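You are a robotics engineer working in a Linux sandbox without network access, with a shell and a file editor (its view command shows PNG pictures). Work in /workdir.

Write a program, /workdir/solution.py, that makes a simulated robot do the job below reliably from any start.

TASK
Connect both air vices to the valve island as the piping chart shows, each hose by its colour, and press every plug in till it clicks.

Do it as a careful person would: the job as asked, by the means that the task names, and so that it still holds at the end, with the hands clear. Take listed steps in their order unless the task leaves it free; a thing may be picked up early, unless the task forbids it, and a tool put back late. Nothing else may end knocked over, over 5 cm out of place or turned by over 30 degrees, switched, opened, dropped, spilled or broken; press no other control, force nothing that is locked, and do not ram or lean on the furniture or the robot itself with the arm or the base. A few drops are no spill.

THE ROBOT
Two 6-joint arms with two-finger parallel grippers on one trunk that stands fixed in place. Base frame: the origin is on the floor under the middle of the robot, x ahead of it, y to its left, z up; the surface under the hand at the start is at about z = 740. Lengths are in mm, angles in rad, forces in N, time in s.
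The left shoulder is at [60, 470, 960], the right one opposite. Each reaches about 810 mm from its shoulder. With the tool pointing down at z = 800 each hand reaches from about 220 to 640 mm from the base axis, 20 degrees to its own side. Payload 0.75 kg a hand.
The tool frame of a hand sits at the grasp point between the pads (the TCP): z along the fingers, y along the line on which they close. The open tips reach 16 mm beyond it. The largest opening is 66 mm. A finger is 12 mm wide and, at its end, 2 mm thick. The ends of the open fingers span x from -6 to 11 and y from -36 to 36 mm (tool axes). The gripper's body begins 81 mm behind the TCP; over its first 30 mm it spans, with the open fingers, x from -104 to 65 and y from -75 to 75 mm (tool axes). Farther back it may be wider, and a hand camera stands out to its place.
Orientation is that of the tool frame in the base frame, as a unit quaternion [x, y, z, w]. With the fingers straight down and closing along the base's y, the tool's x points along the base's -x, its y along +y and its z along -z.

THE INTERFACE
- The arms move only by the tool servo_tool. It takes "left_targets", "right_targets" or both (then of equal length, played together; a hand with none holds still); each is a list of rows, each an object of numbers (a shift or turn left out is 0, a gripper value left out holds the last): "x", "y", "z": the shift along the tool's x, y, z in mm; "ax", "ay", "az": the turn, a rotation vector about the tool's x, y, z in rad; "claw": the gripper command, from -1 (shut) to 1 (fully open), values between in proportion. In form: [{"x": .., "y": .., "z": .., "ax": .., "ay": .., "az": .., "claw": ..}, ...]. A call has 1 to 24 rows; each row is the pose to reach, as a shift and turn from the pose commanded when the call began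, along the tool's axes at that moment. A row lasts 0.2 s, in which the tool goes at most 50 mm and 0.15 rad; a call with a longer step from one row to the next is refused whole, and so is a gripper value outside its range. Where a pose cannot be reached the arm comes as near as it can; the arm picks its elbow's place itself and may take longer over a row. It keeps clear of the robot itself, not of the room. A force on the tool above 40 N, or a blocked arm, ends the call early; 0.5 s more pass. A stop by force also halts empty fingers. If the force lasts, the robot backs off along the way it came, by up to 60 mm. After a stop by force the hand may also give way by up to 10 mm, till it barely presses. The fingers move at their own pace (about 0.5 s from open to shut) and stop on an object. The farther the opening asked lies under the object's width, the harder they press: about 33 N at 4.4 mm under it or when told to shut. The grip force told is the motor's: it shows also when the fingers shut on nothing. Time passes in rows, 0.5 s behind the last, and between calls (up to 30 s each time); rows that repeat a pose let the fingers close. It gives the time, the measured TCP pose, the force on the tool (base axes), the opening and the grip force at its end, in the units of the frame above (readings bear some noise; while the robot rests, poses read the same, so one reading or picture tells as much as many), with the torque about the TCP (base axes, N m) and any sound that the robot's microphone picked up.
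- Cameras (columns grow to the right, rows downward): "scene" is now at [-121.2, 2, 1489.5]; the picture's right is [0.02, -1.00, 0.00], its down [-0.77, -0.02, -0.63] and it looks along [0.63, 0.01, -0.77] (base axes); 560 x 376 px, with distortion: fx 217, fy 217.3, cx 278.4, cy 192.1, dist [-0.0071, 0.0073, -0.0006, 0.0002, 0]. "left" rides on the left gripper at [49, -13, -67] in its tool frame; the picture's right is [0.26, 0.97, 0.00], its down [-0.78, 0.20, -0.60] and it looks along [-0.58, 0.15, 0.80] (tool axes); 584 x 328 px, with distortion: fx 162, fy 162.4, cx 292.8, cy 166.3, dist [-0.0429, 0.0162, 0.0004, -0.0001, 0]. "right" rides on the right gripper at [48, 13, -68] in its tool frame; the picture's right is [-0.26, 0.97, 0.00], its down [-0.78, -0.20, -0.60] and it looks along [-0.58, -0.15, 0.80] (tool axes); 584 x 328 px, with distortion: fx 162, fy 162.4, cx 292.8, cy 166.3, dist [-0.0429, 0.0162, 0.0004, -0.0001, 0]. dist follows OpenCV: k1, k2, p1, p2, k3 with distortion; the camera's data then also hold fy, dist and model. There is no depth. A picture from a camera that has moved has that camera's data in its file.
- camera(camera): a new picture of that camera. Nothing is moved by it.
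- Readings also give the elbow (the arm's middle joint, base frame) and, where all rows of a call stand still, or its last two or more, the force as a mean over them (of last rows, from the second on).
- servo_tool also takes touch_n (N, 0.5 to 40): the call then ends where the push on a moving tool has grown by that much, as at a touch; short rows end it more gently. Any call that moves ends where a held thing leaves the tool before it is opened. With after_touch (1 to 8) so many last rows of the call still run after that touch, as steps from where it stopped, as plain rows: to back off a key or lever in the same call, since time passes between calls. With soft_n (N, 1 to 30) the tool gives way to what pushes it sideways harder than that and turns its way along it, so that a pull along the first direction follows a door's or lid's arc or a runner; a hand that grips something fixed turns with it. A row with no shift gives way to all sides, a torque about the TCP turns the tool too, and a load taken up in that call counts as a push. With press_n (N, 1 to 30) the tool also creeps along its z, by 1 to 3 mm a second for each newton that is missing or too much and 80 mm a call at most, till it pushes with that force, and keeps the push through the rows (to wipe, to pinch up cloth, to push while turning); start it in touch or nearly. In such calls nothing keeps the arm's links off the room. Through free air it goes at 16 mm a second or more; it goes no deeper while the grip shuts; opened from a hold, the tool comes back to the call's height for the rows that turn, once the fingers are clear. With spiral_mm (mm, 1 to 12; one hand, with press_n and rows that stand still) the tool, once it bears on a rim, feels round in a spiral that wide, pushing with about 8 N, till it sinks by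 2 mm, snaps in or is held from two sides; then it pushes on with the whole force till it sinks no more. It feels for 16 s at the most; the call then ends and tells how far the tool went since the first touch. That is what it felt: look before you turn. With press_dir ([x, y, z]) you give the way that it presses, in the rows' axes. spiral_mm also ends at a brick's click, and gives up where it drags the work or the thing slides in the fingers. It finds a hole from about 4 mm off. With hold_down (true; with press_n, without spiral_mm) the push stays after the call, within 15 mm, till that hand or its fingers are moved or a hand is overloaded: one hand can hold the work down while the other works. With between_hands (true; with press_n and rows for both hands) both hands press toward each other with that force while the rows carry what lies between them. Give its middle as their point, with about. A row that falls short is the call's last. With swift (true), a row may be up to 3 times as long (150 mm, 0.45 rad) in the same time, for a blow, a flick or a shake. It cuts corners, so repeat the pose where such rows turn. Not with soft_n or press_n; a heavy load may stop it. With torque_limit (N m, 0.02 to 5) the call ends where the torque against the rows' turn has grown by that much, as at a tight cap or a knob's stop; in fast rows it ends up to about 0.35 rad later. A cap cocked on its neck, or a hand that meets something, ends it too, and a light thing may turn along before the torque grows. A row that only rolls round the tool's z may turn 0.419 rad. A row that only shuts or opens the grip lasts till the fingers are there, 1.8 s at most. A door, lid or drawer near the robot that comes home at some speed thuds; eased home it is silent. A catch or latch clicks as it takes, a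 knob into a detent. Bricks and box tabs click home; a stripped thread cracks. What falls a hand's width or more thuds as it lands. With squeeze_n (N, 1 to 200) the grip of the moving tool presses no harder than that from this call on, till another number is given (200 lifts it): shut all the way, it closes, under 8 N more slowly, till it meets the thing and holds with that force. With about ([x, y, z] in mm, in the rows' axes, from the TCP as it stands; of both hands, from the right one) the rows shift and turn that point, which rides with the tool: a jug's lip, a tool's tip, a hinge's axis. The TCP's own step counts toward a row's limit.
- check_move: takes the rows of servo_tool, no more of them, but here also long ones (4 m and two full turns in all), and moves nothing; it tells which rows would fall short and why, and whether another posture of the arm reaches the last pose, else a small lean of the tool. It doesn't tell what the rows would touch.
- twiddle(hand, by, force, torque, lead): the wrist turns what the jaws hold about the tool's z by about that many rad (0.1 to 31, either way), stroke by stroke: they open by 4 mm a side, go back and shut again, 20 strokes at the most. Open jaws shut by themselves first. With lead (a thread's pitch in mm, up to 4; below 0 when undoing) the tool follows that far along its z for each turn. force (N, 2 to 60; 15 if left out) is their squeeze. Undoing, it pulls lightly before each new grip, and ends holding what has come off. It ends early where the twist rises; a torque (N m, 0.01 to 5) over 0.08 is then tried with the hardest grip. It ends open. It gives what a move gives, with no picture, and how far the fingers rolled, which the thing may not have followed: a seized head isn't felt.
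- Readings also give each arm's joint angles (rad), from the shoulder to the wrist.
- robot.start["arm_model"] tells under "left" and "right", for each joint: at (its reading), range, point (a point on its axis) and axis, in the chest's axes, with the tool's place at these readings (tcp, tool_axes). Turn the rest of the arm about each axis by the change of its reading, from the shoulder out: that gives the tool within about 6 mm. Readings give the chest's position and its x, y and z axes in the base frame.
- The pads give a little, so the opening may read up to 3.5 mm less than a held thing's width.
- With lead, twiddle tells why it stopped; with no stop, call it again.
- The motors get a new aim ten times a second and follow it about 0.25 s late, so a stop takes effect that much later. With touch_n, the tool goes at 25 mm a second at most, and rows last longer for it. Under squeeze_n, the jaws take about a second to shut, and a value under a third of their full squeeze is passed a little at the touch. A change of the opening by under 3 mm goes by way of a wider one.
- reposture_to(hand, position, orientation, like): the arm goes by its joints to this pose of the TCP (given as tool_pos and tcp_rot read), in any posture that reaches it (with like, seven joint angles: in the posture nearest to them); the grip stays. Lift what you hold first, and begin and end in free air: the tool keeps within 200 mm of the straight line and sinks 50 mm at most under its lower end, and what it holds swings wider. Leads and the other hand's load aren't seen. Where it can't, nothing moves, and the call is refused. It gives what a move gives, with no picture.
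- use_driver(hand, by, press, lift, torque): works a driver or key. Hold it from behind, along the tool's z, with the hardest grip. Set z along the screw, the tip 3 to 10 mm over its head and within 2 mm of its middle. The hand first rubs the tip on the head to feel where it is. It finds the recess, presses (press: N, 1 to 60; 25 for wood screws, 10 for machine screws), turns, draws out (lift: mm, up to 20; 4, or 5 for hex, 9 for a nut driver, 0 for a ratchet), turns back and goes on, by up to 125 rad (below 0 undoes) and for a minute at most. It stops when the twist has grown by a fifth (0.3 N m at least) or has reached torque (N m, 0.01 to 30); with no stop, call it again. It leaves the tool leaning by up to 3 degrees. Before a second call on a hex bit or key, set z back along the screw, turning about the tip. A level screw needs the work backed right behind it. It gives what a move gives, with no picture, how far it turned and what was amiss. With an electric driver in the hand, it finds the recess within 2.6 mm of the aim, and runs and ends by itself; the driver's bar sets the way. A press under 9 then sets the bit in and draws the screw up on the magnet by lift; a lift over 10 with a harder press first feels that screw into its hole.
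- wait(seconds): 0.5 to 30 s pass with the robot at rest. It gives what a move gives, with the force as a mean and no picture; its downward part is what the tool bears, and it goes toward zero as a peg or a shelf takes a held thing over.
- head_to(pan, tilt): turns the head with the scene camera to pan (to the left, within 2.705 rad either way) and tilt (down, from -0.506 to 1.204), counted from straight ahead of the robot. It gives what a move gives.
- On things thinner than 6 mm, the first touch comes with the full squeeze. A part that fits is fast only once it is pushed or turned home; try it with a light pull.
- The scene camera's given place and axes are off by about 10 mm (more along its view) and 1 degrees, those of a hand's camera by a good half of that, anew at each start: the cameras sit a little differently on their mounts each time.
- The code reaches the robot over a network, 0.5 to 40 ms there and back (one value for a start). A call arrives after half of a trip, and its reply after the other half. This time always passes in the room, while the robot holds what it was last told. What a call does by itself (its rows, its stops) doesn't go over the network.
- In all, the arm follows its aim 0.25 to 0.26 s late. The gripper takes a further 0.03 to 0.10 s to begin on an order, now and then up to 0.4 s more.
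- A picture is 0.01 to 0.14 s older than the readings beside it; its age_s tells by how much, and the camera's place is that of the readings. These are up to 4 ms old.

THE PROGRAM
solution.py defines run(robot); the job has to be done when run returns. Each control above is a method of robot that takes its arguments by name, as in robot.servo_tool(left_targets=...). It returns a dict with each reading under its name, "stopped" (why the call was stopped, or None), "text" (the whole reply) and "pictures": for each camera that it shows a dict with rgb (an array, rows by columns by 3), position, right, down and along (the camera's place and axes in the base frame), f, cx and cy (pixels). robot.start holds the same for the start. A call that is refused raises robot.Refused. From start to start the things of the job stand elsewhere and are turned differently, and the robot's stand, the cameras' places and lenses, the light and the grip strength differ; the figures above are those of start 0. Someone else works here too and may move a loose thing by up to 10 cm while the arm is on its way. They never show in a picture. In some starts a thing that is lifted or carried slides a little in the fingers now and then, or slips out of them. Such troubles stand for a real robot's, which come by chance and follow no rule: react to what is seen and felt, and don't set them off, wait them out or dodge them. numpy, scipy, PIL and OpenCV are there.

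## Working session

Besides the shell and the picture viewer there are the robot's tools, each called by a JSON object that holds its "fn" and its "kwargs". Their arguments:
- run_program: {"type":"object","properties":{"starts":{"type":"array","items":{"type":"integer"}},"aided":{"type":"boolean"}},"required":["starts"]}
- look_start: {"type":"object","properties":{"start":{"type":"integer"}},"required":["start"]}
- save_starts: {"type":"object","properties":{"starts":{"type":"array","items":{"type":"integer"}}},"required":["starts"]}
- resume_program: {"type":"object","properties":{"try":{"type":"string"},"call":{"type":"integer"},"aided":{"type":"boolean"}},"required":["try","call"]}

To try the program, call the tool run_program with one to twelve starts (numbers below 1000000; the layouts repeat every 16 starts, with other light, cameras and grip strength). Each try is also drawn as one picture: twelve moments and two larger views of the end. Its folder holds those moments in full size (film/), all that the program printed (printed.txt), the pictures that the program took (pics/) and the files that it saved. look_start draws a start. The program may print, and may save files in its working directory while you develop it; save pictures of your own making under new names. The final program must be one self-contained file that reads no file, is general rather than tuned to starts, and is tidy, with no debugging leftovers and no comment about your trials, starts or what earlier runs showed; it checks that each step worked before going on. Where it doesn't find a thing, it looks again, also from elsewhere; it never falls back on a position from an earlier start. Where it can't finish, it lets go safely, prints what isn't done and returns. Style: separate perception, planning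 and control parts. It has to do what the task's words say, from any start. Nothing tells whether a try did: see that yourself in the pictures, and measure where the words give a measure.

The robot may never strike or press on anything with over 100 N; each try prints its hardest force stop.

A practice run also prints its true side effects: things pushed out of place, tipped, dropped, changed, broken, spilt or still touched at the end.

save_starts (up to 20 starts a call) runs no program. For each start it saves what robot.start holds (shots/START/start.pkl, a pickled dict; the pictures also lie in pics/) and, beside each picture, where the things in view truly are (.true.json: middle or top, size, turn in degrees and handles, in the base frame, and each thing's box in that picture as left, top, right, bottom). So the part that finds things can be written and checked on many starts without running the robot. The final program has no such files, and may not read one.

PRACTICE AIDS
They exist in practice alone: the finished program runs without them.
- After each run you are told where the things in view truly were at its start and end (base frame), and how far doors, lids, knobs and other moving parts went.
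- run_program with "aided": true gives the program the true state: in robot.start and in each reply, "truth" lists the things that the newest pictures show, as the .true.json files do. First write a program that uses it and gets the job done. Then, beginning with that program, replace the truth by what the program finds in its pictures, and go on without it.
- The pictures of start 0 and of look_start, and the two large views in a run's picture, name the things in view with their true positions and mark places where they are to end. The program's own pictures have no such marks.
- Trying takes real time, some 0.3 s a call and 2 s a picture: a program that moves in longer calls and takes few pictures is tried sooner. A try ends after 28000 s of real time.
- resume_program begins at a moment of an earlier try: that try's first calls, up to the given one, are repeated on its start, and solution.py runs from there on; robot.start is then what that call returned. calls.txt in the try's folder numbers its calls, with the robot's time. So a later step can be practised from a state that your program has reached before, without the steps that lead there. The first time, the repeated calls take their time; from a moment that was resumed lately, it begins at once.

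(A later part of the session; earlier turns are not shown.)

View /workdir/v/a.png

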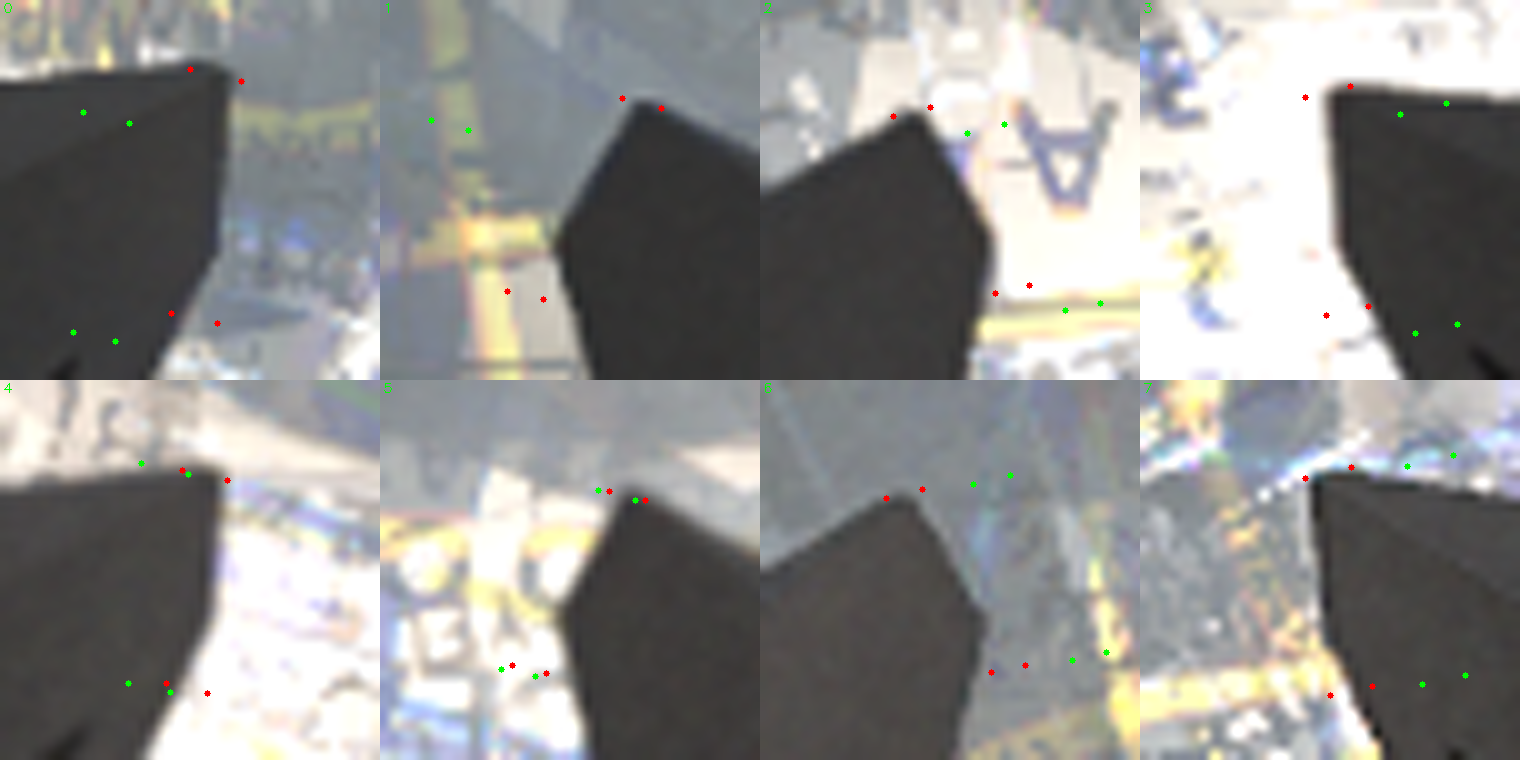

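```bash
cd /workdir && wc -l src/*.py dev/*.py && cat src/a_geometry.py src/b_camera.py
```

```text
   134 src/a_geometry.py
   293 src/b_camera.py
   120 src/c_ports.py
   293 src/d_hoses.py
    88 src/e_clearance.py
    82 src/f_motion.py
   305 src/g_steps.py
   131 src/h_control.py
   190 src/i_job.py
     7 dev/aid.py
    65 dev/ba.py
    29 dev/bot3.py
    31 dev/bot4.py
    11 dev/c1.py
    11 dev/c10.py
    19 dev/c11.py
    16 dev/c12.py
     8 dev/c2.py
    20 dev/c3.py
    14 dev/c4.py
     9 dev/c5.py
    19 dev/c6.py
     6 dev/c7.py
    17 dev/c8.py
     9 dev/c9.py
     6 dev/cal0.py
    22 dev/cam0.py
    51 dev/dv.py
    24 dev/e1.py
    25 dev/e2.py
    19 dev/e3.py
    19 dev/e4.py
     8 dev/e5.py
    31 dev/e6.py
    11 dev/e7.py
    33 dev/fit1.py
    30 dev/fit2.py
    58 dev/kin0.py
    62 dev/lib0.py
    36 dev/log.py
    18 dev/mont.py
    29 dev/p1.py
    21 dev/rec.py
    25 dev/s1.py
    39 dev/sfm.py
    17 dev/t1.py
    11 dev/t2.py
    22 dev/t3.py
    16 dev/t4.py
     8 dev/t5.py
    49 dev/t6.py
    11 dev/t7.py
    31 dev/t8.py
  2659 total
"""Pipe two air vices to a valve island with four push-in hoses.

The file has five parts: geometry, perception, planning, control and the job itself.
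Lengths are in mm, angles in rad, forces in N, and places in the robot's base frame.
"""
import itertools
from dataclasses import dataclass, field, replace

import cv2
import numpy as np
from scipy.spatial.transform import Rotation

# ======================================================================================
# Geometry: the robot's build and the make of the parts
# ======================================================================================

SIDE = {'left': 1.0, 'right': -1.0}
UP = np.array([0.0, 0.0, 1.0])
TABLE_Z = 740.0
DECK_EDGE, DECK_Z = 182.0, 835.0

SHOULDER = np.array([60.0, 470.0, 960.0])
UPPER_ARM = np.array([59.55, 0.0, 300.0])
FOREARM = 300.0
HAND = 199.7
JOINT_MIN = np.array([-3.05, -1.81, 0.035, -3.05, -1.83, -3.05])
JOINT_MAX = np.array([3.05, 1.22, 3.106, 3.05, 2.199, 3.05])

# Corners of a finger in tool axes, y counted from its pad.
FINGER = np.array([[x, y, z] for z, back, front, outer in ((17, -6.5, 7.5, 3), (-45, -9, 17, 36), (-81, -20, 20, 36))
                   for x in (back, front) for y in (-0.5, outer)])

# The ports from left to right: name, place along the row, height of the mouth.
PORTS = {'OPEN 1': (285.0, 823.0), 'CLAMP 1': (205.0, 823.0), 'A1': (78.0, 801.0), 'B1': (26.0, 801.0),
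         'A2': (-26.0, 801.0), 'B2': (-78.0, 801.0), 'CLAMP 2': (-205.0, 823.0), 'OPEN 2': (-285.0, 823.0)}

# The piping chart: the two ports and the colour of each hose.
PIPING = (('OPEN 1', 'B1', 'yellow'), ('CLAMP 1', 'A1', 'blue'), ('CLAMP 2', 'A2', 'blue'), ('OPEN 2', 'B2', 'yellow'))

# A plug, measured from its middle toward the stem's tip, and the hose between two plugs.
PLUG_HALF = 23.0
PLUG_BODY = (-13.5, 10.5)
PLUG_RADIUS = 8.5
STEM_DEPTH = 11.0
HOSE_RADIUS = 3.0
HOSE_LENGTH = 380.0
COLOURS = ('blue', 'yellow')

rad = np.radians


def unit(v):
    v = np.asarray(v, float)
    return v / np.maximum(np.linalg.norm(v, axis=-1, keepdims=True), 1e-12)


def norm(v):
    return np.linalg.norm(v, axis=-1)


def rot_y(a):
    c, s = np.cos(a), np.sin(a)
    return np.array([[c, 0, s], [0, 1, 0], [-s, 0, c]])


def rot_z(a):
    c, s = np.cos(a), np.sin(a)
    return np.array([[c, -s, 0], [s, c, 0], [0, 0, 1]])


def rot(vector):
    return cv2.Rodrigues(np.asarray(vector, float))[0]


def rotvec(matrix):
    return Rotation.from_matrix(matrix).as_rotvec()


def frame(z, x):
    """The axes whose z is `z` and whose x lies nearest to `x`."""
    z = unit(z)
    x = unit(x - z * np.dot(x, z))
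    return np.column_stack([x, np.cross(z, x), z])


def arm_chain(hand, q):
    """TCP, tool axes, and a point on and the direction of each joint's axis."""
    s = SIDE[hand]
    shoulder = SHOULDER * [1, s, 1]
    r1 = rot_z(-s * q[0])
    r2 = r1 @ rot_y(q[1])
    r3 = r2 @ rot_y(q[2])
    r4 = r3 @ rot_z(-s * q[3])
    r5 = r4 @ rot_y(q[4])
    axes = r5 @ rot_z(-s * q[5])
    elbow = shoulder + r2 @ UPPER_ARM
    wrist = elbow + FOREARM * r3[:, 2]
    points = np.array([shoulder, shoulder, elbow, wrist, wrist, wrist])
    directions = np.array([-s * UP, r1[:, 1], r1[:, 1], -s * r3[:, 2], r4[:, 1], -s * r5[:, 2]])
    return wrist + HAND * axes[:, 2], axes, points, directions


def forward(hand, q):
    return arm_chain(hand, q)[:2]


def jacobian(hand, q):
    tcp, _, points, directions = arm_chain(hand, q)
    return np.vstack([np.cross(directions, tcp - points).T, directions.T])


def inverse(hand, tcp, axes):
    """Joint angles for a tool pose with the wrist bent its usual way, or None."""
    s = SIDE[hand]
    w = tcp - HAND * axes[:, 2] - SHOULDER * [1, s, 1]
    upper, span = norm(UPPER_ARM), norm(w)
    if not 120 < span < upper + FOREARM - 1:
        return None
    crank = np.arctan2(UPPER_ARM[0], UPPER_ARM[2])
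    q1 = -s * np.arctan2(w[1], w[0])
    q2 = (np.arctan2(np.hypot(w[0], w[1]), w[2]) - crank
          - np.arccos((upper ** 2 + span ** 2 - FOREARM ** 2) / (2 * upper * span)))
    q3 = np.pi + crank - np.arccos((upper ** 2 + FOREARM ** 2 - span ** 2) / (2 * upper * FOREARM))
    m = (rot_z(-s * q1) @ rot_y(q2 + q3)).T @ axes
    q = np.array([q1, q2, q3, -s * np.arctan2(m[1, 2], m[0, 2]), np.arccos(np.clip(m[2, 2], -1, 1)),
                  -s * np.arctan2(m[2, 1], -m[2, 0])])
    return q if np.all(q > JOINT_MIN) and np.all(q < JOINT_MAX) else None


def viewing_pose(hand, eye, target, ahead):
    """The tool pose whose camera stands at `eye` and sees `target` clear of the fingers."""
    clear_sight = np.array([-0.2, 0.14 * SIDE[hand], 0.97])
    axes = frame(np.subtract(target, eye), -np.asarray(ahead, float)) @ frame(clear_sight, np.array([1.0, 0, 0])).T
    return eye - axes @ [48, -13 * SIDE[hand], -68], axes


# ======================================================================================
# Perception: cameras and their calibration
# ======================================================================================

@dataclass
class Mount:
    """How a camera truly sits: errors of the joint readings and its pose on the tool."""
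    place: np.ndarray
    axes: np.ndarray
    offsets: np.ndarray = field(default_factory=lambda: np.zeros(6))


class View:
    """A picture together with the best known pose of its camera."""

    def __init__(self, name, picture, q=None, opening=None, holding=False):
        self.name, self.q, self.opening, self.holding = name, q, opening, holding
        self.rgb = np.ascontiguousarray(picture['rgb'])
        self.size = np.array(self.rgb.shape[1::-1])
        self.focal = np.array([picture['f'], picture.get('fy', picture['f'])])
        self.centre = np.array([picture['cx'], picture['cy']])
        self.dist = np.array(picture.get('dist', np.zeros(5)), float)
        self.told_place = np.array(picture['position'], float)
        self.told_axes = frame(picture['along'], np.array(picture['right'], float))
        self.place, self.axes = self.told_place, self.told_axes
        self.tool = None
        self._clear = None
        self._tints = {}

    def told_mount(self):
        if self.q is None:
            return Mount(np.zeros(3), np.eye(3))
        tcp, axes = forward(self.name, self.q)
        return Mount(axes.T @ (self.told_place - tcp), axes.T @ self.told_axes)

    def locate(self, mount):
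        """Set the camera's pose from the readings and the calibrated mount."""
        if self.q is None:
            self.tool = self.told_place, self.told_axes
        else:
            self.tool = forward(self.name, self.q + mount.offsets)
        self.place = self.tool[0] + self.tool[1] @ mount.place
        self.axes = self.tool[1] @ mount.axes
        return self

    def depth(self, points):
        return (points - self.place) @ self.axes[:, 2]

    def project(self, points):
        local = (points - self.place) @ self.axes
        xy = local[..., :2] / np.maximum(local[..., 2:], 1e-3)
        x, y = xy[..., 0], xy[..., 1]
        r2 = np.minimum(x * x + y * y, 9.0)
        k1, k2, p1, p2 = self.dist[:4]
        radial = 1 + k1 * r2 + k2 * r2 * r2
        bent = np.stack([x * radial + 2 * p1 * x * y + p2 * (r2 + 2 * x * x),
                         y * radial + p1 * (r2 + 2 * y * y) + 2 * p2 * x * y], -1)
        return np.clip(bent * self.focal + self.centre, -1e4, 1e4)

    def clear(self):
        """Per pixel, 1 where the hand's own fingers hide nothing; only the near one can hide a held plug."""
        if self._clear is None:
            self._clear = np.ones(self.rgb.shape[:2], np.float32)
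            for side in () if self.q is None else (-SIDE[self.name],) if self.holding else (1, -1):
                corners = (FINGER + [0, self.opening / 2, 0]) * [1, side, 1] @ self.tool[1].T + self.tool[0]
                blend = np.linspace(0, 1, 12)[:, None, None, None]
                points = (corners[:, None] * blend + corners * (1 - blend)).reshape(-1, 3)
                local = (points - self.place) @ self.axes
                outline = self.project(points[local[:, 2] > 0.34 * norm(local[:, :2])])
                cv2.fillPoly(self._clear, [cv2.convexHull(np.round(outline).astype(np.int32))], 0)
        return self._clear

    def tint(self, colour):
        """Per pixel, how fully it has a hose's colour: 0 on grey, 1 on the hose."""
        if colour not in self._tints:
            rgb = self.rgb.astype(np.float32) + 2
            cast = np.median((rgb / rgb[..., 1:2])[::4, ::4], axis=(0, 1))
            r, g, b = np.moveaxis(cv2.GaussianBlur(rgb, (0, 0), 0.6) / cast, 2, 0)
            if colour == 'blue':
                teal = cv2.GaussianBlur(g - r - 0.49 * (b - r), (0, 0), 1.0) / np.maximum(b - r, 25)
                tint = (b - r) / (b + r + 25) / 0.5 * np.clip(1 - teal / 0.05, 0, 1)
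            else:
                tint = np.minimum((r - b) / 0.66, (g - b) / 0.46) / (r + b + 25)
            self._tints[colour] = np.clip(tint, 0, 1).astype(np.float32)
        return self._tints[colour]

    def ridge(self, colour):
        """Per pixel, how much it looks like a thin line of a hose's colour."""
        if (colour, 'ridge') not in self._tints:
            disc = cv2.getStructuringElement(cv2.MORPH_ELLIPSE, (11, 11) if self.name in SIDE else (7, 7))
            ridge = cv2.morphologyEx(self.tint(colour), cv2.MORPH_TOPHAT, disc)
            self._tints[colour, 'ridge'] = np.minimum(cv2.GaussianBlur(ridge, (0, 0), 0.8) / 0.7, 1)
        return self._tints[colour, 'ridge']

    def sample(self, image, points):
        """An image's values at the pixels of these points, and whether they are in clear sight."""
        flat = points.reshape(-1, 3)
        pixels = self.project(flat).astype(np.float32)
        rows = np.pad(pixels, ((0, -len(pixels) % 512), (0, 0))).reshape(-1, 512, 2)
        values = cv2.remap(image, rows, None, cv2.INTER_LINEAR).reshape(-1, *image.shape[2:])[:len(pixels)]
        seen = cv2.remap(self.clear(), rows, None, cv2.INTER_LINEAR).ravel()[:len(pixels)] > 0.99
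        seen &= self.depth(flat) > 0.35 * norm(flat - self.place)
        if self.place[0] < DECK_EDGE:
            seen &= (flat[:, 0] - DECK_EDGE) * (self.place[2] - DECK_Z) > (DECK_Z - flat[:, 2]) * (DECK_EDGE - self.place[0])
        return values.reshape(points.shape[:-1] + image.shape[2:]), seen.reshape(points.shape[:-1])

    def normalised(self, pixels):
        matrix = np.array([[self.focal[0], 0, self.centre[0]], [0, self.focal[1], self.centre[1]], [0, 0, 1]])
        pixels = np.asarray(pixels, float).reshape(-1, 1, 2)
        return cv2.undistortPointsIter(pixels, matrix, self.dist, None, None, (3, 30, 1e-8)).reshape(-1, 2)

    def rays(self, pixels):
        xy = self.normalised(pixels)
        return unit(np.column_stack([xy, np.ones(len(xy))]) @ self.axes.T)

    def at_height(self, pixels, z):
        rays = self.rays(pixels)
        return self.place + rays * (z - self.place[2]) / np.minimum(rays[:, 2:], -1e-3)


def intersect(origins, directions):
    """The point nearest to several lines."""
    across = np.eye(3) - directions[:, :, None] * directions[:, None, :]
    return np.linalg.solve(across.sum(0) + 1e-9 * np.eye(3), np.einsum('nij,nj->i', across, origins))


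def may_meet(first, a, second, b):
    """Whether pairs of sight lines come near each other over the bench, given the cameras' errors."""
    u = unit(np.column_stack([a, np.ones(len(a))]) @ first.axes.T)
    v = unit(np.column_stack([b, np.ones(len(b))]) @ second.axes.T)
    points = first.place + np.geomspace(80, 900, 30)[:, None, None] * u
    offset = points - second.place
    near = norm(np.cross(offset, v)) < 20 + 0.12 * norm(offset)
    return np.any(near & (np.sum(offset * v, -1) > 0) & (points[..., 2] > TABLE_Z - 50), 0)


def feature_tracks(views):
    """Features seen in three views or more, each a list of (view, normalised x, normalised y)."""
    sift = cv2.SIFT_create(contrastThreshold=0.02)
    found = []
    for view in views:
        grey = cv2.cvtColor(view.rgb, cv2.COLOR_RGB2GRAY).astype(np.float32)
        grey = np.clip(grey * 235 / max(np.percentile(grey, 99), 60), 0, 255).astype(np.uint8)
        keys, codes = sift.detectAndCompute(grey, None)
        if len(keys) < 12:
            found.append(None)
            continue
        pixels = np.array([key.pt for key in keys]) - 0.25
        found.append((view.normalised(pixels), np.sqrt(codes / np.maximum(codes.sum(1, keepdims=True), 1e-6))))
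    parent = {}

    def root(node):
        while parent.setdefault(node, node) != node:
            node = parent[node]
        return node

    for i, j in itertools.combinations([k for k, f in enumerate(found) if f is not None], 2):
        gap = np.sqrt(np.maximum(2 - 2 * found[i][1] @ found[j][1].T, 0))
        best = gap.argmin(1)
        nearest = np.partition(gap, 1, axis=1)
        first = np.flatnonzero((nearest[:, 0] < 0.8 * nearest[:, 1]) & (gap.argmin(0)[best] == np.arange(len(gap))))
        a, b = found[i][0][first], found[j][0][best[first]]
        keep = (norm(a - b) > 0.03) & may_meet(views[i], a, views[j], b)
        a, b = a[keep], b[keep]
        if len(a) < 7:
            continue
        _, fits = cv2.findEssentialMat(a, b, np.eye(3), cv2.RANSAC, 0.99, 0.007, 40)
        if fits is None or fits.sum() < max(7, 0.4 * len(a)):
            continue
        for u, v in zip(a[fits.ravel() > 0], b[fits.ravel() > 0]):
            parent[root((i, *u))] = root((j, *v))
    groups = {}
    for node in list(parent):
        groups.setdefault(root(node), []).append(node)
    tracks = []
    for group in groups.values():
        count = np.bincount([node[0] for node in group])
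        group = [node for node in group if count[node[0]] == 1]
        if len(group) >= 3:
            tracks.append(group)
    return tracks


class Calibration:
    """Bundle adjustment of each camera's mount and joint offsets, and of the points seen.

    Every view also has a little slack of its own, for what the arm's model leaves out.
    """
    MOUNT_SPREAD = np.r_[[rad(2.5)] * 6, [5.0] * 3, [rad(0.6)] * 3]
    HEAD_SPREAD = np.r_[[1e-6] * 6, [20.0] * 3, [rad(2.0)] * 3]
    SLACK_SPREAD = np.r_[[0.7] * 3, [rad(0.12)] * 3]

    def __init__(self, views):
        self.views = views
        self.names = sorted({view.name for view in views})
        self.told = {name: next(v for v in views if v.name == name).told_mount() for name in self.names}
        self.spread = np.concatenate([self.MOUNT_SPREAD if name in SIDE else self.HEAD_SPREAD for name in self.names]
                                     + [self.SLACK_SPREAD] * len(views))
        self.state = np.zeros(len(self.spread))
        self.points, self.heights, self.sightings = np.zeros((0, 3)), np.zeros(0), np.zeros((0, 4))
        self.misses = np.zeros(0)
        self._place_views()

    def mount(self, name):
        x = self.state[12 * self.names.index(name):][:12]
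        return Mount(self.told[name].place + x[6:9], rot(x[9:12]) @ self.told[name].axes, x[:6].copy())

    def add_landmark(self, track, point, height_known=True):
        """Take in the sightings of a point whose place is roughly known."""
        rows = np.reshape([(k, len(self.points), x, y) for k, x, y in track], (-1, 4))
        self.sightings = np.vstack([self.sightings, rows])
        self.points = np.vstack([self.points, point])
        self.heights = np.append(self.heights, point[2] if height_known else np.nan)

    def add(self, track):
        """Take in the sightings of a feature, if they meet over the bench."""
        seen = [self.views[int(k)] for k, _, _ in track]
        rays = unit([view.axes @ [x, y, 1] for view, (_, x, y) in zip(seen, track)])
        origins = np.array([view.place for view in seen])
        point = intersect(origins, rays)
        stray = np.median(norm(unit(point - origins) - rays))
        if stray < 0.16 and 700 < point[2] < 1100 and 150 < point[0] < 1100 and abs(point[1]) < 900:
            self.add_landmark(track, point, height_known=False)

    def _place_views(self):
        """Pose all views; return how each one's shift and turn depend on the state."""
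        mounts = {name: self.mount(name) for name in self.names}
        effect = np.zeros((len(self.views), 6, len(self.state)))
        for k, view in enumerate(self.views):
            view.locate(mounts[view.name])
            shared, own = 12 * self.names.index(view.name), 12 * len(self.names) + 6 * k
            if view.q is not None:
                _, _, points, directions = arm_chain(view.name, view.q + mounts[view.name].offsets)
                effect[k, :3, shared:shared + 6] = np.cross(directions, view.place - points).T
                effect[k, 3:, shared:shared + 6] = directions.T
            effect[k, :3, shared + 6:shared + 9] = effect[k, 3:, shared + 9:shared + 12] = view.tool[1]
            effect[k, :, own:own + 6] = np.eye(6)
            view.place = view.place + self.state[own:own + 3]
            view.axes = rot(self.state[own + 3:own + 6]) @ view.axes
        return effect.reshape(-1, len(self.state))

    def _step(self, tolerance):
        effect = self._place_views()
        k, n = self.sightings[:, 0].astype(int), self.sightings[:, 1].astype(int)
        axes = np.array([view.axes for view in self.views])[k]
        arm = self.points[n] - np.array([view.place for view in self.views])[k]
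        focal = np.array([view.focal[0] for view in self.views])[k]
        local = np.einsum('nij,ni->nj', axes, arm)
        depth = np.maximum(local[:, 2], 20)
        miss = (local[:, :2] / depth[:, None] - self.sightings[:, 2:]) * focal[:, None]
        self.misses = norm(miss)
        weight = 2 * (local[:, 2] > 30) / (1 + (self.misses / tolerance) ** 2)
        slope = np.zeros((len(k), 2, 3))
        slope[:, 0, 0] = slope[:, 1, 1] = 1
        slope[:, :, 2] = -local[:, :2] / depth[:, None]
        by_point = (slope * (weight * focal / depth)[:, None, None]) @ axes.transpose(0, 2, 1)
        by_view = np.concatenate([-by_point, np.cross(arm[:, None], -by_point)], 2)
        miss = miss * weight[:, None]

        count, known = len(self.views), np.isfinite(self.heights)
        point_normal = np.tile(np.eye(3) / 300 ** 2, (len(self.points), 1, 1))
        point_pull = np.zeros((len(self.points), 3))
        point_normal[known, 2, 2] += 4
        point_pull[known, 2] = 4 * (self.points[known, 2] - self.heights[known])
        view_normal, view_pull = np.zeros((count, 6, count, 6)), np.zeros((count, 6))
        link = np.zeros((len(self.points), count, 6, 3))
        np.add.at(point_normal, n, by_point.transpose(0, 2, 1) @ by_point)
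        np.add.at(point_pull, n, np.einsum('nij,ni->nj', by_point, miss))
        np.add.at(view_normal, (k, slice(None), k), by_view.transpose(0, 2, 1) @ by_view)
        np.add.at(view_pull, k, np.einsum('nij,ni->nj', by_view, miss))
        link[n, k] = by_view.transpose(0, 2, 1) @ by_point
        link = link.reshape(len(self.points), 6 * count, 3)
        point_inverse = np.linalg.inv(point_normal)
        through = link @ point_inverse
        normal = view_normal.reshape(6 * count, -1) - np.tensordot(through, link, axes=([0, 2], [0, 2]))
        pull = view_pull.ravel() - np.einsum('nij,nj->i', through, point_pull)
        change = -np.linalg.solve(effect.T @ normal @ effect + np.diag(self.spread ** -2),
                                  effect.T @ pull + self.state / self.spread ** 2)
        self.state += change
        self.points -= np.einsum('nij,nj->ni', point_inverse, point_pull + (effect @ change) @ link)

    def solve(self, tolerances):
        for tolerance in tolerances:
            for _ in range(5):
                self._step(tolerance)
        self._place_views()

    def support(self, name):
        """How many sightings of this camera agree with the solution."""
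        own = np.array([view.name == name for view in self.views])[self.sightings[:, 0].astype(int)]
        return int(np.sum(own & (self.misses < 1.0)))
```

```bash
cd /workdir && cat src/c_ports.py src/d_hoses.py
```

```text
# ======================================================================================
# Perception: the row of ports
# ======================================================================================

@dataclass
class Rig:
    """The vices and the valve island: the middle of their row, its axes, and each port's mouth."""
    middle: np.ndarray
    axes: np.ndarray
    ports: dict


def mouth_pattern(step):
    """A port's mouth from above, a bright ring round a dark bore, and the disc that it covers."""
    half = int(10 / step)
    radius = np.hypot(*np.mgrid[-half:half + 1, -half:half + 1]) * step
    return np.clip((radius - 4) / 1.5 + 0.5, 0, 1).astype(np.float32), (radius < 10).astype(np.float32)


def mouth_scores(image, step):
    """How well a port's mouth fits at each pixel of a plan view, discounting faint patterns."""
    pattern, disc = mouth_pattern(step)
    pattern = (pattern - np.average(pattern, weights=disc)) * disc
    image = np.log(image.astype(np.float32) + 12)
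    mean, square = (cv2.filter2D(values, -1, disc / disc.sum()) for values in (image, image * image))
    match = cv2.filter2D(image, -1, pattern / np.sqrt(np.sum(pattern ** 2) * disc.sum()))
    return match / np.sqrt(np.maximum(square - mean * mean, 0) + 0.07 ** 2)


def plan_view(views, xs, ys, z):
    """The grey picture of a level plane, blended from the views that see it best."""
    points = np.stack(np.broadcast_arrays(xs[:, None], ys[None], z), -1).astype(np.float32)
    total, weights = 0.0, 1e-12
    for view in views:
        values, seen = view.sample(view.rgb.mean(2, dtype=np.float32), points)
        distance = norm(points - view.place)
        weight = seen * np.maximum((view.place[2] - z) / distance, 0) ** 4 * (200 / distance) ** 3
        total, weights = total + weight * values, weights + weight
    return total / weights


def find_row(views):
    """Middle and axes of the row that fits all eight ports best, and the mean score of the fit."""
    step = 1.25
    xs, ys = np.arange(400, 700, step), np.arange(-560, 640, step)
    scores = {z: cv2.dilate(mouth_scores(plan_view(views, xs, ys, z), step), np.ones((3, 3)))
              for z in {z for _, z in PORTS.values()}}
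    best = (-1.0, None, None)
    for turn in rad(np.arange(-15, 15.1, 0.25)):
        total = sum(np.roll(scores[z], (round(along * np.sin(turn) / step), round(-along * np.cos(turn) / step)), (0, 1))
                    for along, z in PORTS.values())
        total = cv2.blur(total, (3, 3))
        i, j = np.unravel_index(total.argmax(), total.shape)
        if total[i, j] / len(PORTS) > best[0]:
            best = (total[i, j] / len(PORTS), np.array([xs[i], ys[j], TABLE_Z]), rot_z(turn))
    return best


def spot_mouth(view, guess, reach):
    """The place of a port's mouth within `reach` of the guess, on its level, as this view sees it."""
    step = 0.5
    span = np.arange(-reach - 10, reach + 10.1, step)
    offsets = np.stack(np.broadcast_arrays(span[:, None], span[None], 0.0), -1)
    values, seen = view.sample(view.rgb.mean(2, dtype=np.float32), guess + offsets)
    usable = cv2.erode(seen.astype(np.uint8), mouth_pattern(step)[1].astype(np.uint8)) > 0
    scores = np.where(usable & (norm(offsets) <= reach), mouth_scores(values, step), -1)
    i, j = np.unravel_index(scores.argmax(), scores.shape)
    around = scores[i - 1:i + 2, j - 1:j + 2]
    if around.size < 9 or around.min() < 0:
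        return None, 0.0
    nudge = [(a - c) / min(2 * (a - 2 * b + c), -1e-9) for a, b, c in (around[:, 1], around[1])]
    return guess + offsets[i, j] + step * np.r_[nudge, 0], float(scores[i, j])


def refine_mouth(views, mouth):
    """A port's mouth as these close views show it; it stays near where it was where they tell nothing."""
    normal, pull = np.diag([2.0, 2.0, 1.2]) ** 2, np.zeros(3)
    normal = np.linalg.inv(normal)
    for view in views:
        spot, fit = spot_mouth(view, mouth, 7)
        if fit > 0.55:
            ray = unit(spot - view.place)
            across = (np.eye(3) - np.outer(ray, ray)) / 0.4 ** 2
            normal, pull = normal + across, pull + across @ (spot - mouth)
    return mouth + np.linalg.solve(normal, pull)


def find_rig(calibration):
    """Find the ports, and sharpen the calibration with them. None if the row isn't seen."""
    views = [view for view in calibration.views if view.name in SIDE]
    score, middle, axes = find_row(views)
    if score < 0.4:
        return None
    first = len(calibration.points)
    for along, z in PORTS.values():
        guess = middle + along * axes[:, 1] + (z - TABLE_Z) * UP
        track = []
        for k, view in enumerate(calibration.views):
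            offset = view.place - guess
            if view.name in SIDE and norm(offset) < 330 and offset[2] > 0.45 * norm(offset):
                spot, fit = spot_mouth(view, guess, 7)
                if fit > 0.55:
                    track.append((k, *view.normalised(view.project(spot))[0]))
        calibration.add_landmark(track, guess)
    calibration.solve((4, 2, 1.2))
    seen = np.bincount(calibration.sightings[calibration.misses < 1.2, 1].astype(int), minlength=first + len(PORTS))
    return fit_row(calibration.points[first:], seen[first:] >= 2)


def fit_row(points, sure):
    """The rig whose ports lie nearest to those of the measured points that are sure."""
    along, z = np.array(list(PORTS.values())).T
    if sure.sum() < 5:
        return None
    direction, middle = np.polyfit(along[sure], points[sure, :2], 1)
    axes = rot_z(np.arctan2(-direction[0], direction[1]))
    places = np.column_stack([middle + along[:, None] * direction, z])
    return Rig(np.r_[middle, TABLE_Z], axes, dict(zip(PORTS, places)))


# ======================================================================================
# Perception: plugs and hoses
# ======================================================================================

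STUB = 50.0


@dataclass
class Plug:
    """A plug's middle and the direction of its stem; `port` names the port that it sits in."""
    colour: str
    middle: np.ndarray
    axis: np.ndarray
    port: str = None

    @property
    def tip(self):
        return self.middle + PLUG_HALF * self.axis

    @property
    def tail(self):
        return self.middle - PLUG_HALF * self.axis


@dataclass
class Hose:
    """Two plugs and the course of the hose from the first to the second."""
    plugs: tuple
    course: np.ndarray
    fit: float


def sphere_directions(count):
    k = np.arange(count) + 0.5
    z = 1 - 2 * k / count
    turn = k * np.pi * (3 - np.sqrt(5))
    return np.column_stack([np.sqrt(1 - z * z) * np.cos(turn), np.sqrt(1 - z * z) * np.sin(turn), z])


def mean_over_views(views, images, points, doubt=0.3):
    """The images' mean value at the points; sharper views count for more, and `doubt` as zero."""
    total, weights = 0.0, doubt
    for view, image in zip(views, images):
        values, seen = view.sample(image, points)
        weight = seen * np.clip(view.focal[0] / np.maximum(view.depth(points), 50), 0.4, 1.0)
        total, weights = total + weight * values, weights + weight
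    return total / weights


def outside_rod(origin, rays, middle, axis, span, radius):
    """How far each ray passes outside a round rod, in mm; below zero where it hits it."""
    centre = middle + axis * (span[0] + span[1]) / 2 - origin
    slant = rays @ axis
    broadside = np.sqrt(np.maximum(1 - slant ** 2, 1e-4))
    along = np.abs(centre @ axis - (rays @ centre) * slant) / broadside
    across = np.abs(rays @ np.cross(axis, centre)) / broadside
    cap = np.abs(slant) * np.sqrt(np.maximum(radius ** 2 - across ** 2, 0))
    return np.maximum(across - radius, along - broadside * (span[1] - span[0]) / 2 - cap)


class PlugWindow:
    """The pixels of one view round a plug, to be compared with the plug's outline."""

    def __init__(self, view, plug, margin, nudge):
        self.view = view
        self.grain = view.depth(plug.middle) / view.focal[0]
        self.sideways = frame(plug.middle - view.place, view.axes[:, 0])[:, :2]
        middle = plug.middle + self.sideways @ nudge[:2]
        corners = view.project(middle + (STUB + margin) * sphere_directions(30))
        low = np.clip(corners.min(0), 1, view.size - 1).astype(int)
        high = np.clip(corners.max(0), 1, view.size - 1).astype(int)
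        stride = max(int(0.9 / self.grain), 1)
        u, v = np.mgrid[low[0]:high[0]:stride, low[1]:high[1]:stride].reshape(2, -1)
        self.rays, self.tint = np.zeros((0, 3)), np.zeros(0)
        if len(u) == 0:
            return
        rays = view.rays(np.column_stack([u, v]))

        def outside(span, radius):
            return outside_rod(view.place, rays, middle, plug.axis, span, radius)

        body = outside(PLUG_BODY, PLUG_RADIUS)
        metal = np.minimum(outside((PLUG_BODY[1], PLUG_HALF), 3.0), outside((-PLUG_HALF, PLUG_BODY[0]), 4.0))
        beside_stub = outside((-STUB + 6, PLUG_BODY[0]), HOSE_RADIUS + margin) < 0
        keep = ((body < margin) | beside_stub) & (view.clear()[v, u] > 0) & ((metal > 0) | (margin > 6))
        self.rays, self.tint = rays[keep], view.tint(plug.colour)[v[keep], u[keep]]
        if len(self.tint):
            self.tint = np.minimum(self.tint / np.clip(np.percentile(self.tint, 90), 0.55, 1.0), 1)

    def outline(self, middle, axis, nudge, softness):
        """How much of each pixel the plug's body and the hose's end would fill.

        `nudge` is this view's own error: a shift across the sight line and a swelling of the outline.
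        """
        origin = self.view.place - self.sideways @ nudge[:2]
        body = outside_rod(origin, self.rays, middle, axis, PLUG_BODY, PLUG_RADIUS)
        hose = outside_rod(origin, self.rays, middle, axis, (-STUB - 10, -PLUG_HALF), HOSE_RADIUS)
        blur = max(0.55 * self.grain, softness)
        return 0.5 - 0.5 * np.tanh((np.minimum(body, hose) - nudge[2]) / (2 * blur))


def fit_plug(views, plug, shift_spread, turn_spread, slack=None):
    """Fit a plug's outline to the views; return it and how well it matches, in all and in the last view.

    The spreads are 3 x 3 matrices whose columns span the error that the guess may have.
    `slack` tells for each view how far its sight line may be off, in mm.
    """
    slack = [0.4 + 0.003 * norm(plug.middle - view.place) for view in views] if slack is None else slack
    facing = [k for k, view in enumerate(views) if view.depth(plug.middle) > max(40, 0.4 * norm(plug.middle - view.place))]
    slack = np.column_stack([slack, slack, np.full(len(views), 0.6)])
    x = np.zeros(6 + 3 * len(views))

    def pose(y):
        return plug.middle + shift_spread @ y[:3], rot(turn_spread @ y[3:6]) @ plug.axis

    for softness, margin in ((1.0, 9.0), (0.5, 5.0), (0.25, 4.0)):
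        current = Plug(plug.colour, *pose(x))
        windows = {k: PlugWindow(views[k], current, margin, slack[k] * x[6 + 3 * k:][:3]) for k in facing}
        windows = {k: w for k, w in windows.items() if len(w.tint) > 12 and w.tint.max() > 0.5}
        for _ in range(5):
            normal, pull, both, either = np.eye(len(x)), x.copy(), np.zeros(len(views)), np.full(len(views), 0.1)
            for k, window in windows.items():
                own = np.r_[0:6, 6 + 3 * k:9 + 3 * k]
                trials = x[own] + np.vstack([np.zeros(9), 0.01 * np.eye(9)])
                fills = np.array([window.outline(*pose(y), slack[k] * y[6:], softness) for y in trials])
                slope, miss = (fills[1:] - fills[0]) / 0.01, fills[0] - window.tint
                normal[np.ix_(own, own)] += 2 * slope @ slope.T
                pull[own] += 2 * slope @ miss
                both[k] += np.minimum(fills[0], window.tint).sum()
                either[k] += np.maximum(fills[0], window.tint).sum()
            change = np.linalg.solve(normal, pull)
            x = x - change / max(1.0, np.abs(change).max() / 0.6)
    return Plug(plug.colour, *pose(x)), both.sum() / either.sum(), both[-1] / either[-1]


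def fit_held_plug(view, held):
    """Fit a plug between the fingers, in tool axes, where it can slide along itself and pivot on the pads."""
    tcp, axes = view.tool
    axis, across = axes @ held.axis, axes[:, 1]
    side = np.cross(across, axis)
    plug, match, _ = fit_plug([view], Plug(held.colour, tcp + axes @ held.middle, axis),
                              np.column_stack([3 * axis, 1.0 * across, 0.7 * side]),
                              np.column_stack([0.04 * across, 0.02 * side, 0 * axis]), slack=[0.1])
    return Plug(held.colour, (plug.middle - tcp) @ axes, plug.axis @ axes), match


def laid_down(plug):
    """The plug as it must lie, given that the table bears it."""
    if plug.middle[2] < TABLE_Z + 13 and abs(plug.axis[2]) < 0.2:
        return Plug(plug.colour, np.r_[plug.middle[:2], TABLE_Z + 8], unit(plug.axis * (1, 1, 0)))
    return Plug(plug.colour, plug.middle + max(TABLE_Z + 8 - plug.middle[2], 0) * UP, plug.axis)


def guess_pose(views, colour, near):
    """A rough pose for a plug near this place: a thick body with a thin hose behind it."""
    middles = near + 4.0 * np.array(list(itertools.product((-1, 0, 1), repeat=3)))
    middles = middles[middles[:, 2] > TABLE_Z + 2]
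    axes = sphere_directions(700)
    axes = axes[(axes[:, 2] < 0.4) & (near[2] - 45 * axes[:, 2] > TABLE_Z)]

    def along(images, stations):
        points = middles[:, None] + np.reshape(stations, (-1, 1, 1, 1)) * axes
        return mean_over_views(views, images, points.astype(np.float32)).mean(0)

    tints = [view.tint(colour) for view in views]
    score = (1.5 * along([view.ridge(colour) for view in views], [-29, -36, -43, -50])
             + along(tints, [-11, -1, 8]) - 0.7 * along(tints, [17, 24]))
    i, j = np.unravel_index(score.argmax(), score.shape)
    return Plug(colour, middles[i], axes[j])


def plug_support(view, thickness, points):
    """Per point, how much this view's blob there is as thick as a plug, and the view's weight."""
    values, seen = view.sample(thickness, points)
    scale = view.focal[0] / np.maximum(view.depth(points), 50)
    radius = values / scale
    return np.clip((radius - 3.2) / 2.5, 0, 1) * (radius < 16), seen * np.clip(scale, 0.4, 1.0)


def find_plugs(views, colour, known, top):
    """The loose plugs of one colour below the height `top`, apart from the known plugs."""
    grid = np.mgrid[170:680:5, -600:660:5, TABLE_Z + 8:top:5].reshape(3, -1).T.astype(np.float32)
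    blobs = [(cv2.resize(view.tint(colour), None, fx=2, fy=2) > 0.5).astype(np.uint8) for view in views]
    thickness = [cv2.dilate(cv2.distanceTransform(blob, cv2.DIST_L2, 5), np.ones((5, 5)))[::2, ::2] / 2 for blob in blobs]
    supports = [plug_support(view, np.ascontiguousarray(t), grid) for view, t in zip(views, thickness)]
    support, weight = (np.array(part, np.float32) for part in zip(*supports))
    alive = (support > 0.3).sum(0) >= 2
    grid, support, weight = grid[alive], support[:, alive], weight[:, alive]

    def explain(plug):
        for k, view in enumerate(views):
            rays = unit(grid - view.place)
            support[k, outside_rod(view.place, rays, plug.middle, plug.axis, PLUG_BODY, PLUG_RADIUS) < 4] *= 0.3
        support[:, norm(grid - plug.middle) < 16] = 0

    for plug in known:
        explain(plug)
    found = []
    for _ in range(12):
        score = (support * weight).sum(0) / (weight.sum(0) + 0.4)
        if len(found) + len(known) >= 6 or len(score) == 0 or score.max() < 0.42:
            break
        peak = grid[score.argmax()]
        near = (norm(grid - peak) < 11) & (score > 0.8 * score.max())
        guess = guess_pose(views, colour, grid[near].mean(0).astype(float))
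        plug, match, _ = fit_plug(views, guess, 4 * np.eye(3), 0.15 * np.eye(3))
        support[:, norm(grid - peak) < 12] = 0
        if match > 0.5 and all(norm(plug.middle - other.middle) > 13 for other in known + [p for _, p in found]):
            found.append((match, laid_down(plug)))
            explain(plug)
    found.sort(key=lambda item: -item[0])
    return [plug for _, plug in found]


def trace_hose(views, ridges, start, ends):
    """Follow the hose from a plug; for each possible far plug, the best course and its fit."""
    step = 10.0
    count = int(HOSE_LENGTH / step)
    turns = np.array([[0, 0]] + [[bend * np.cos(a), bend * np.sin(a)] for bend, n in ((0.14, 6), (0.3, 10), (0.5, 12))
                                 for a in np.arange(n) * 2 * np.pi / n])
    points = start.tail + np.r_[np.zeros((1, 3)), 2.5 * np.eye(3), -2.5 * np.eye(3)]
    headings, scores, courses = np.tile(-start.axis, (len(points), 1)), np.zeros(len(points)), points[:, None]
    results = [(-np.inf, None)] * len(ends)
    for k in range(1, count + 3):
        side = unit(np.cross(headings, [0.48, 0.05, 0.87]))
        ahead = unit(headings[:, None] + turns[:, :1] * side[:, None] + turns[:, 1:] * np.cross(headings, side)[:, None])
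        reached = points[:, None] + step * ahead
        probes = np.stack([reached, reached - ahead * step / 2])
        gain = mean_over_views(views, ridges, probes, 0.15).mean(0) - 0.9 * np.sum(turns ** 2, 1)
        total = (scores[:, None] + gain - 0.3 * np.maximum(TABLE_Z - 1 - reached[..., 2], 0)).ravel()
        reached, ahead = reached.reshape(-1, 3), ahead.reshape(-1, 3)
        order = np.argsort(-total)[:3000]
        cells = np.round(np.column_stack([reached[order] / 4, ahead[order] * 2.5]) + 500) @ 1000.0 ** np.arange(-2, 4)
        keep = order[np.sort(np.unique(cells, return_index=True)[1])[:250]]
        points, headings, scores = reached[keep], ahead[keep], total[keep]
        courses = np.concatenate([courses[keep // len(turns)], points[:, None]], 1)
        for n, end in enumerate(ends) if k >= count - 3 else ():
            fits = (scores - 0.25 * norm(points - end.tail) - 2 * norm(headings - end.axis) ** 2) / k
            if fits.max() > results[n][0]:
                results[n] = (float(fits.max()), courses[fits.argmax()])
    return results


def find_hoses(views, colour, plugs):
    """Pair the plugs of one colour into at most two hoses."""
    ridges = [np.maximum(view.ridge(colour), 0.5 * view.tint(colour)) for view in views]
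    best = {}
    for i, start in enumerate(plugs):
        others = [j for j in range(len(plugs)) if j != i and norm(plugs[j].tail - start.tail) < HOSE_LENGTH + 15]
        for j, (fit, course) in zip(others, trace_hose(views, ridges, start, [plugs[j] for j in others]) if others else ()):
            pair = frozenset((i, j))
            if fit > 0.15 and (pair not in best or fit > best[pair].fit):
                best[pair] = Hose((start, plugs[j]), course, fit)
    choices = [[pair] for pair in best] + [list(two) for two in itertools.combinations(best, 2) if not two[0] & two[1]]
    return [best[pair] for pair in max(choices, key=lambda pairs: sum(best[p].fit for p in pairs), default=[])]


@dataclass
class Bench:
    """The rig with its piping chart, and the plugs and hoses as they were last seen."""
    rig: Rig
    piping: tuple
    plugs: list
    hoses: list

    def partner(self, port):
        return next(b if a == port else a for a, b, _ in self.piping if port in (a, b))

    def open_ports(self, colour):
        """The ports of those connections of a colour that are not begun."""
        taken = {plug.port for plug in self.plugs}
        return [port for *pair, own in self.piping if own == colour and not taken & set(pair) for port in pair]


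def seated_plug(rig, port, colour):
    return Plug(colour, rig.ports[port] + (PLUG_HALF - STEM_DEPTH) * UP, -UP, port)


def see_bench(views, rig, piping, filled):
    """Find the loose plugs and all hoses, given which ports are filled."""
    bench = Bench(rig, piping, [], [])
    for colour in COLOURS:
        pairs = [[seated_plug(rig, port, colour) for port in pair if port in filled]
                 for *pair, own in piping if own == colour]
        seated = sum(pairs, [])
        loose = find_plugs(views, colour, seated, 860) if len(seated) < 4 else []
        hoses = find_hoses(views, colour, [pair[0] for pair in pairs if len(pair) == 1] + loose)
        hoses = sorted(hoses, key=lambda hose: -hose.fit)[:sum(len(pair) < 2 for pair in pairs)]
        bench.plugs += seated + [plug for hose in hoses for plug in hose.plugs if plug.port is None]
        bench.hoses += hoses + [hose for pair in pairs if len(pair) == 2 for hose in find_hoses(views, colour, pair)]
    return bench
```

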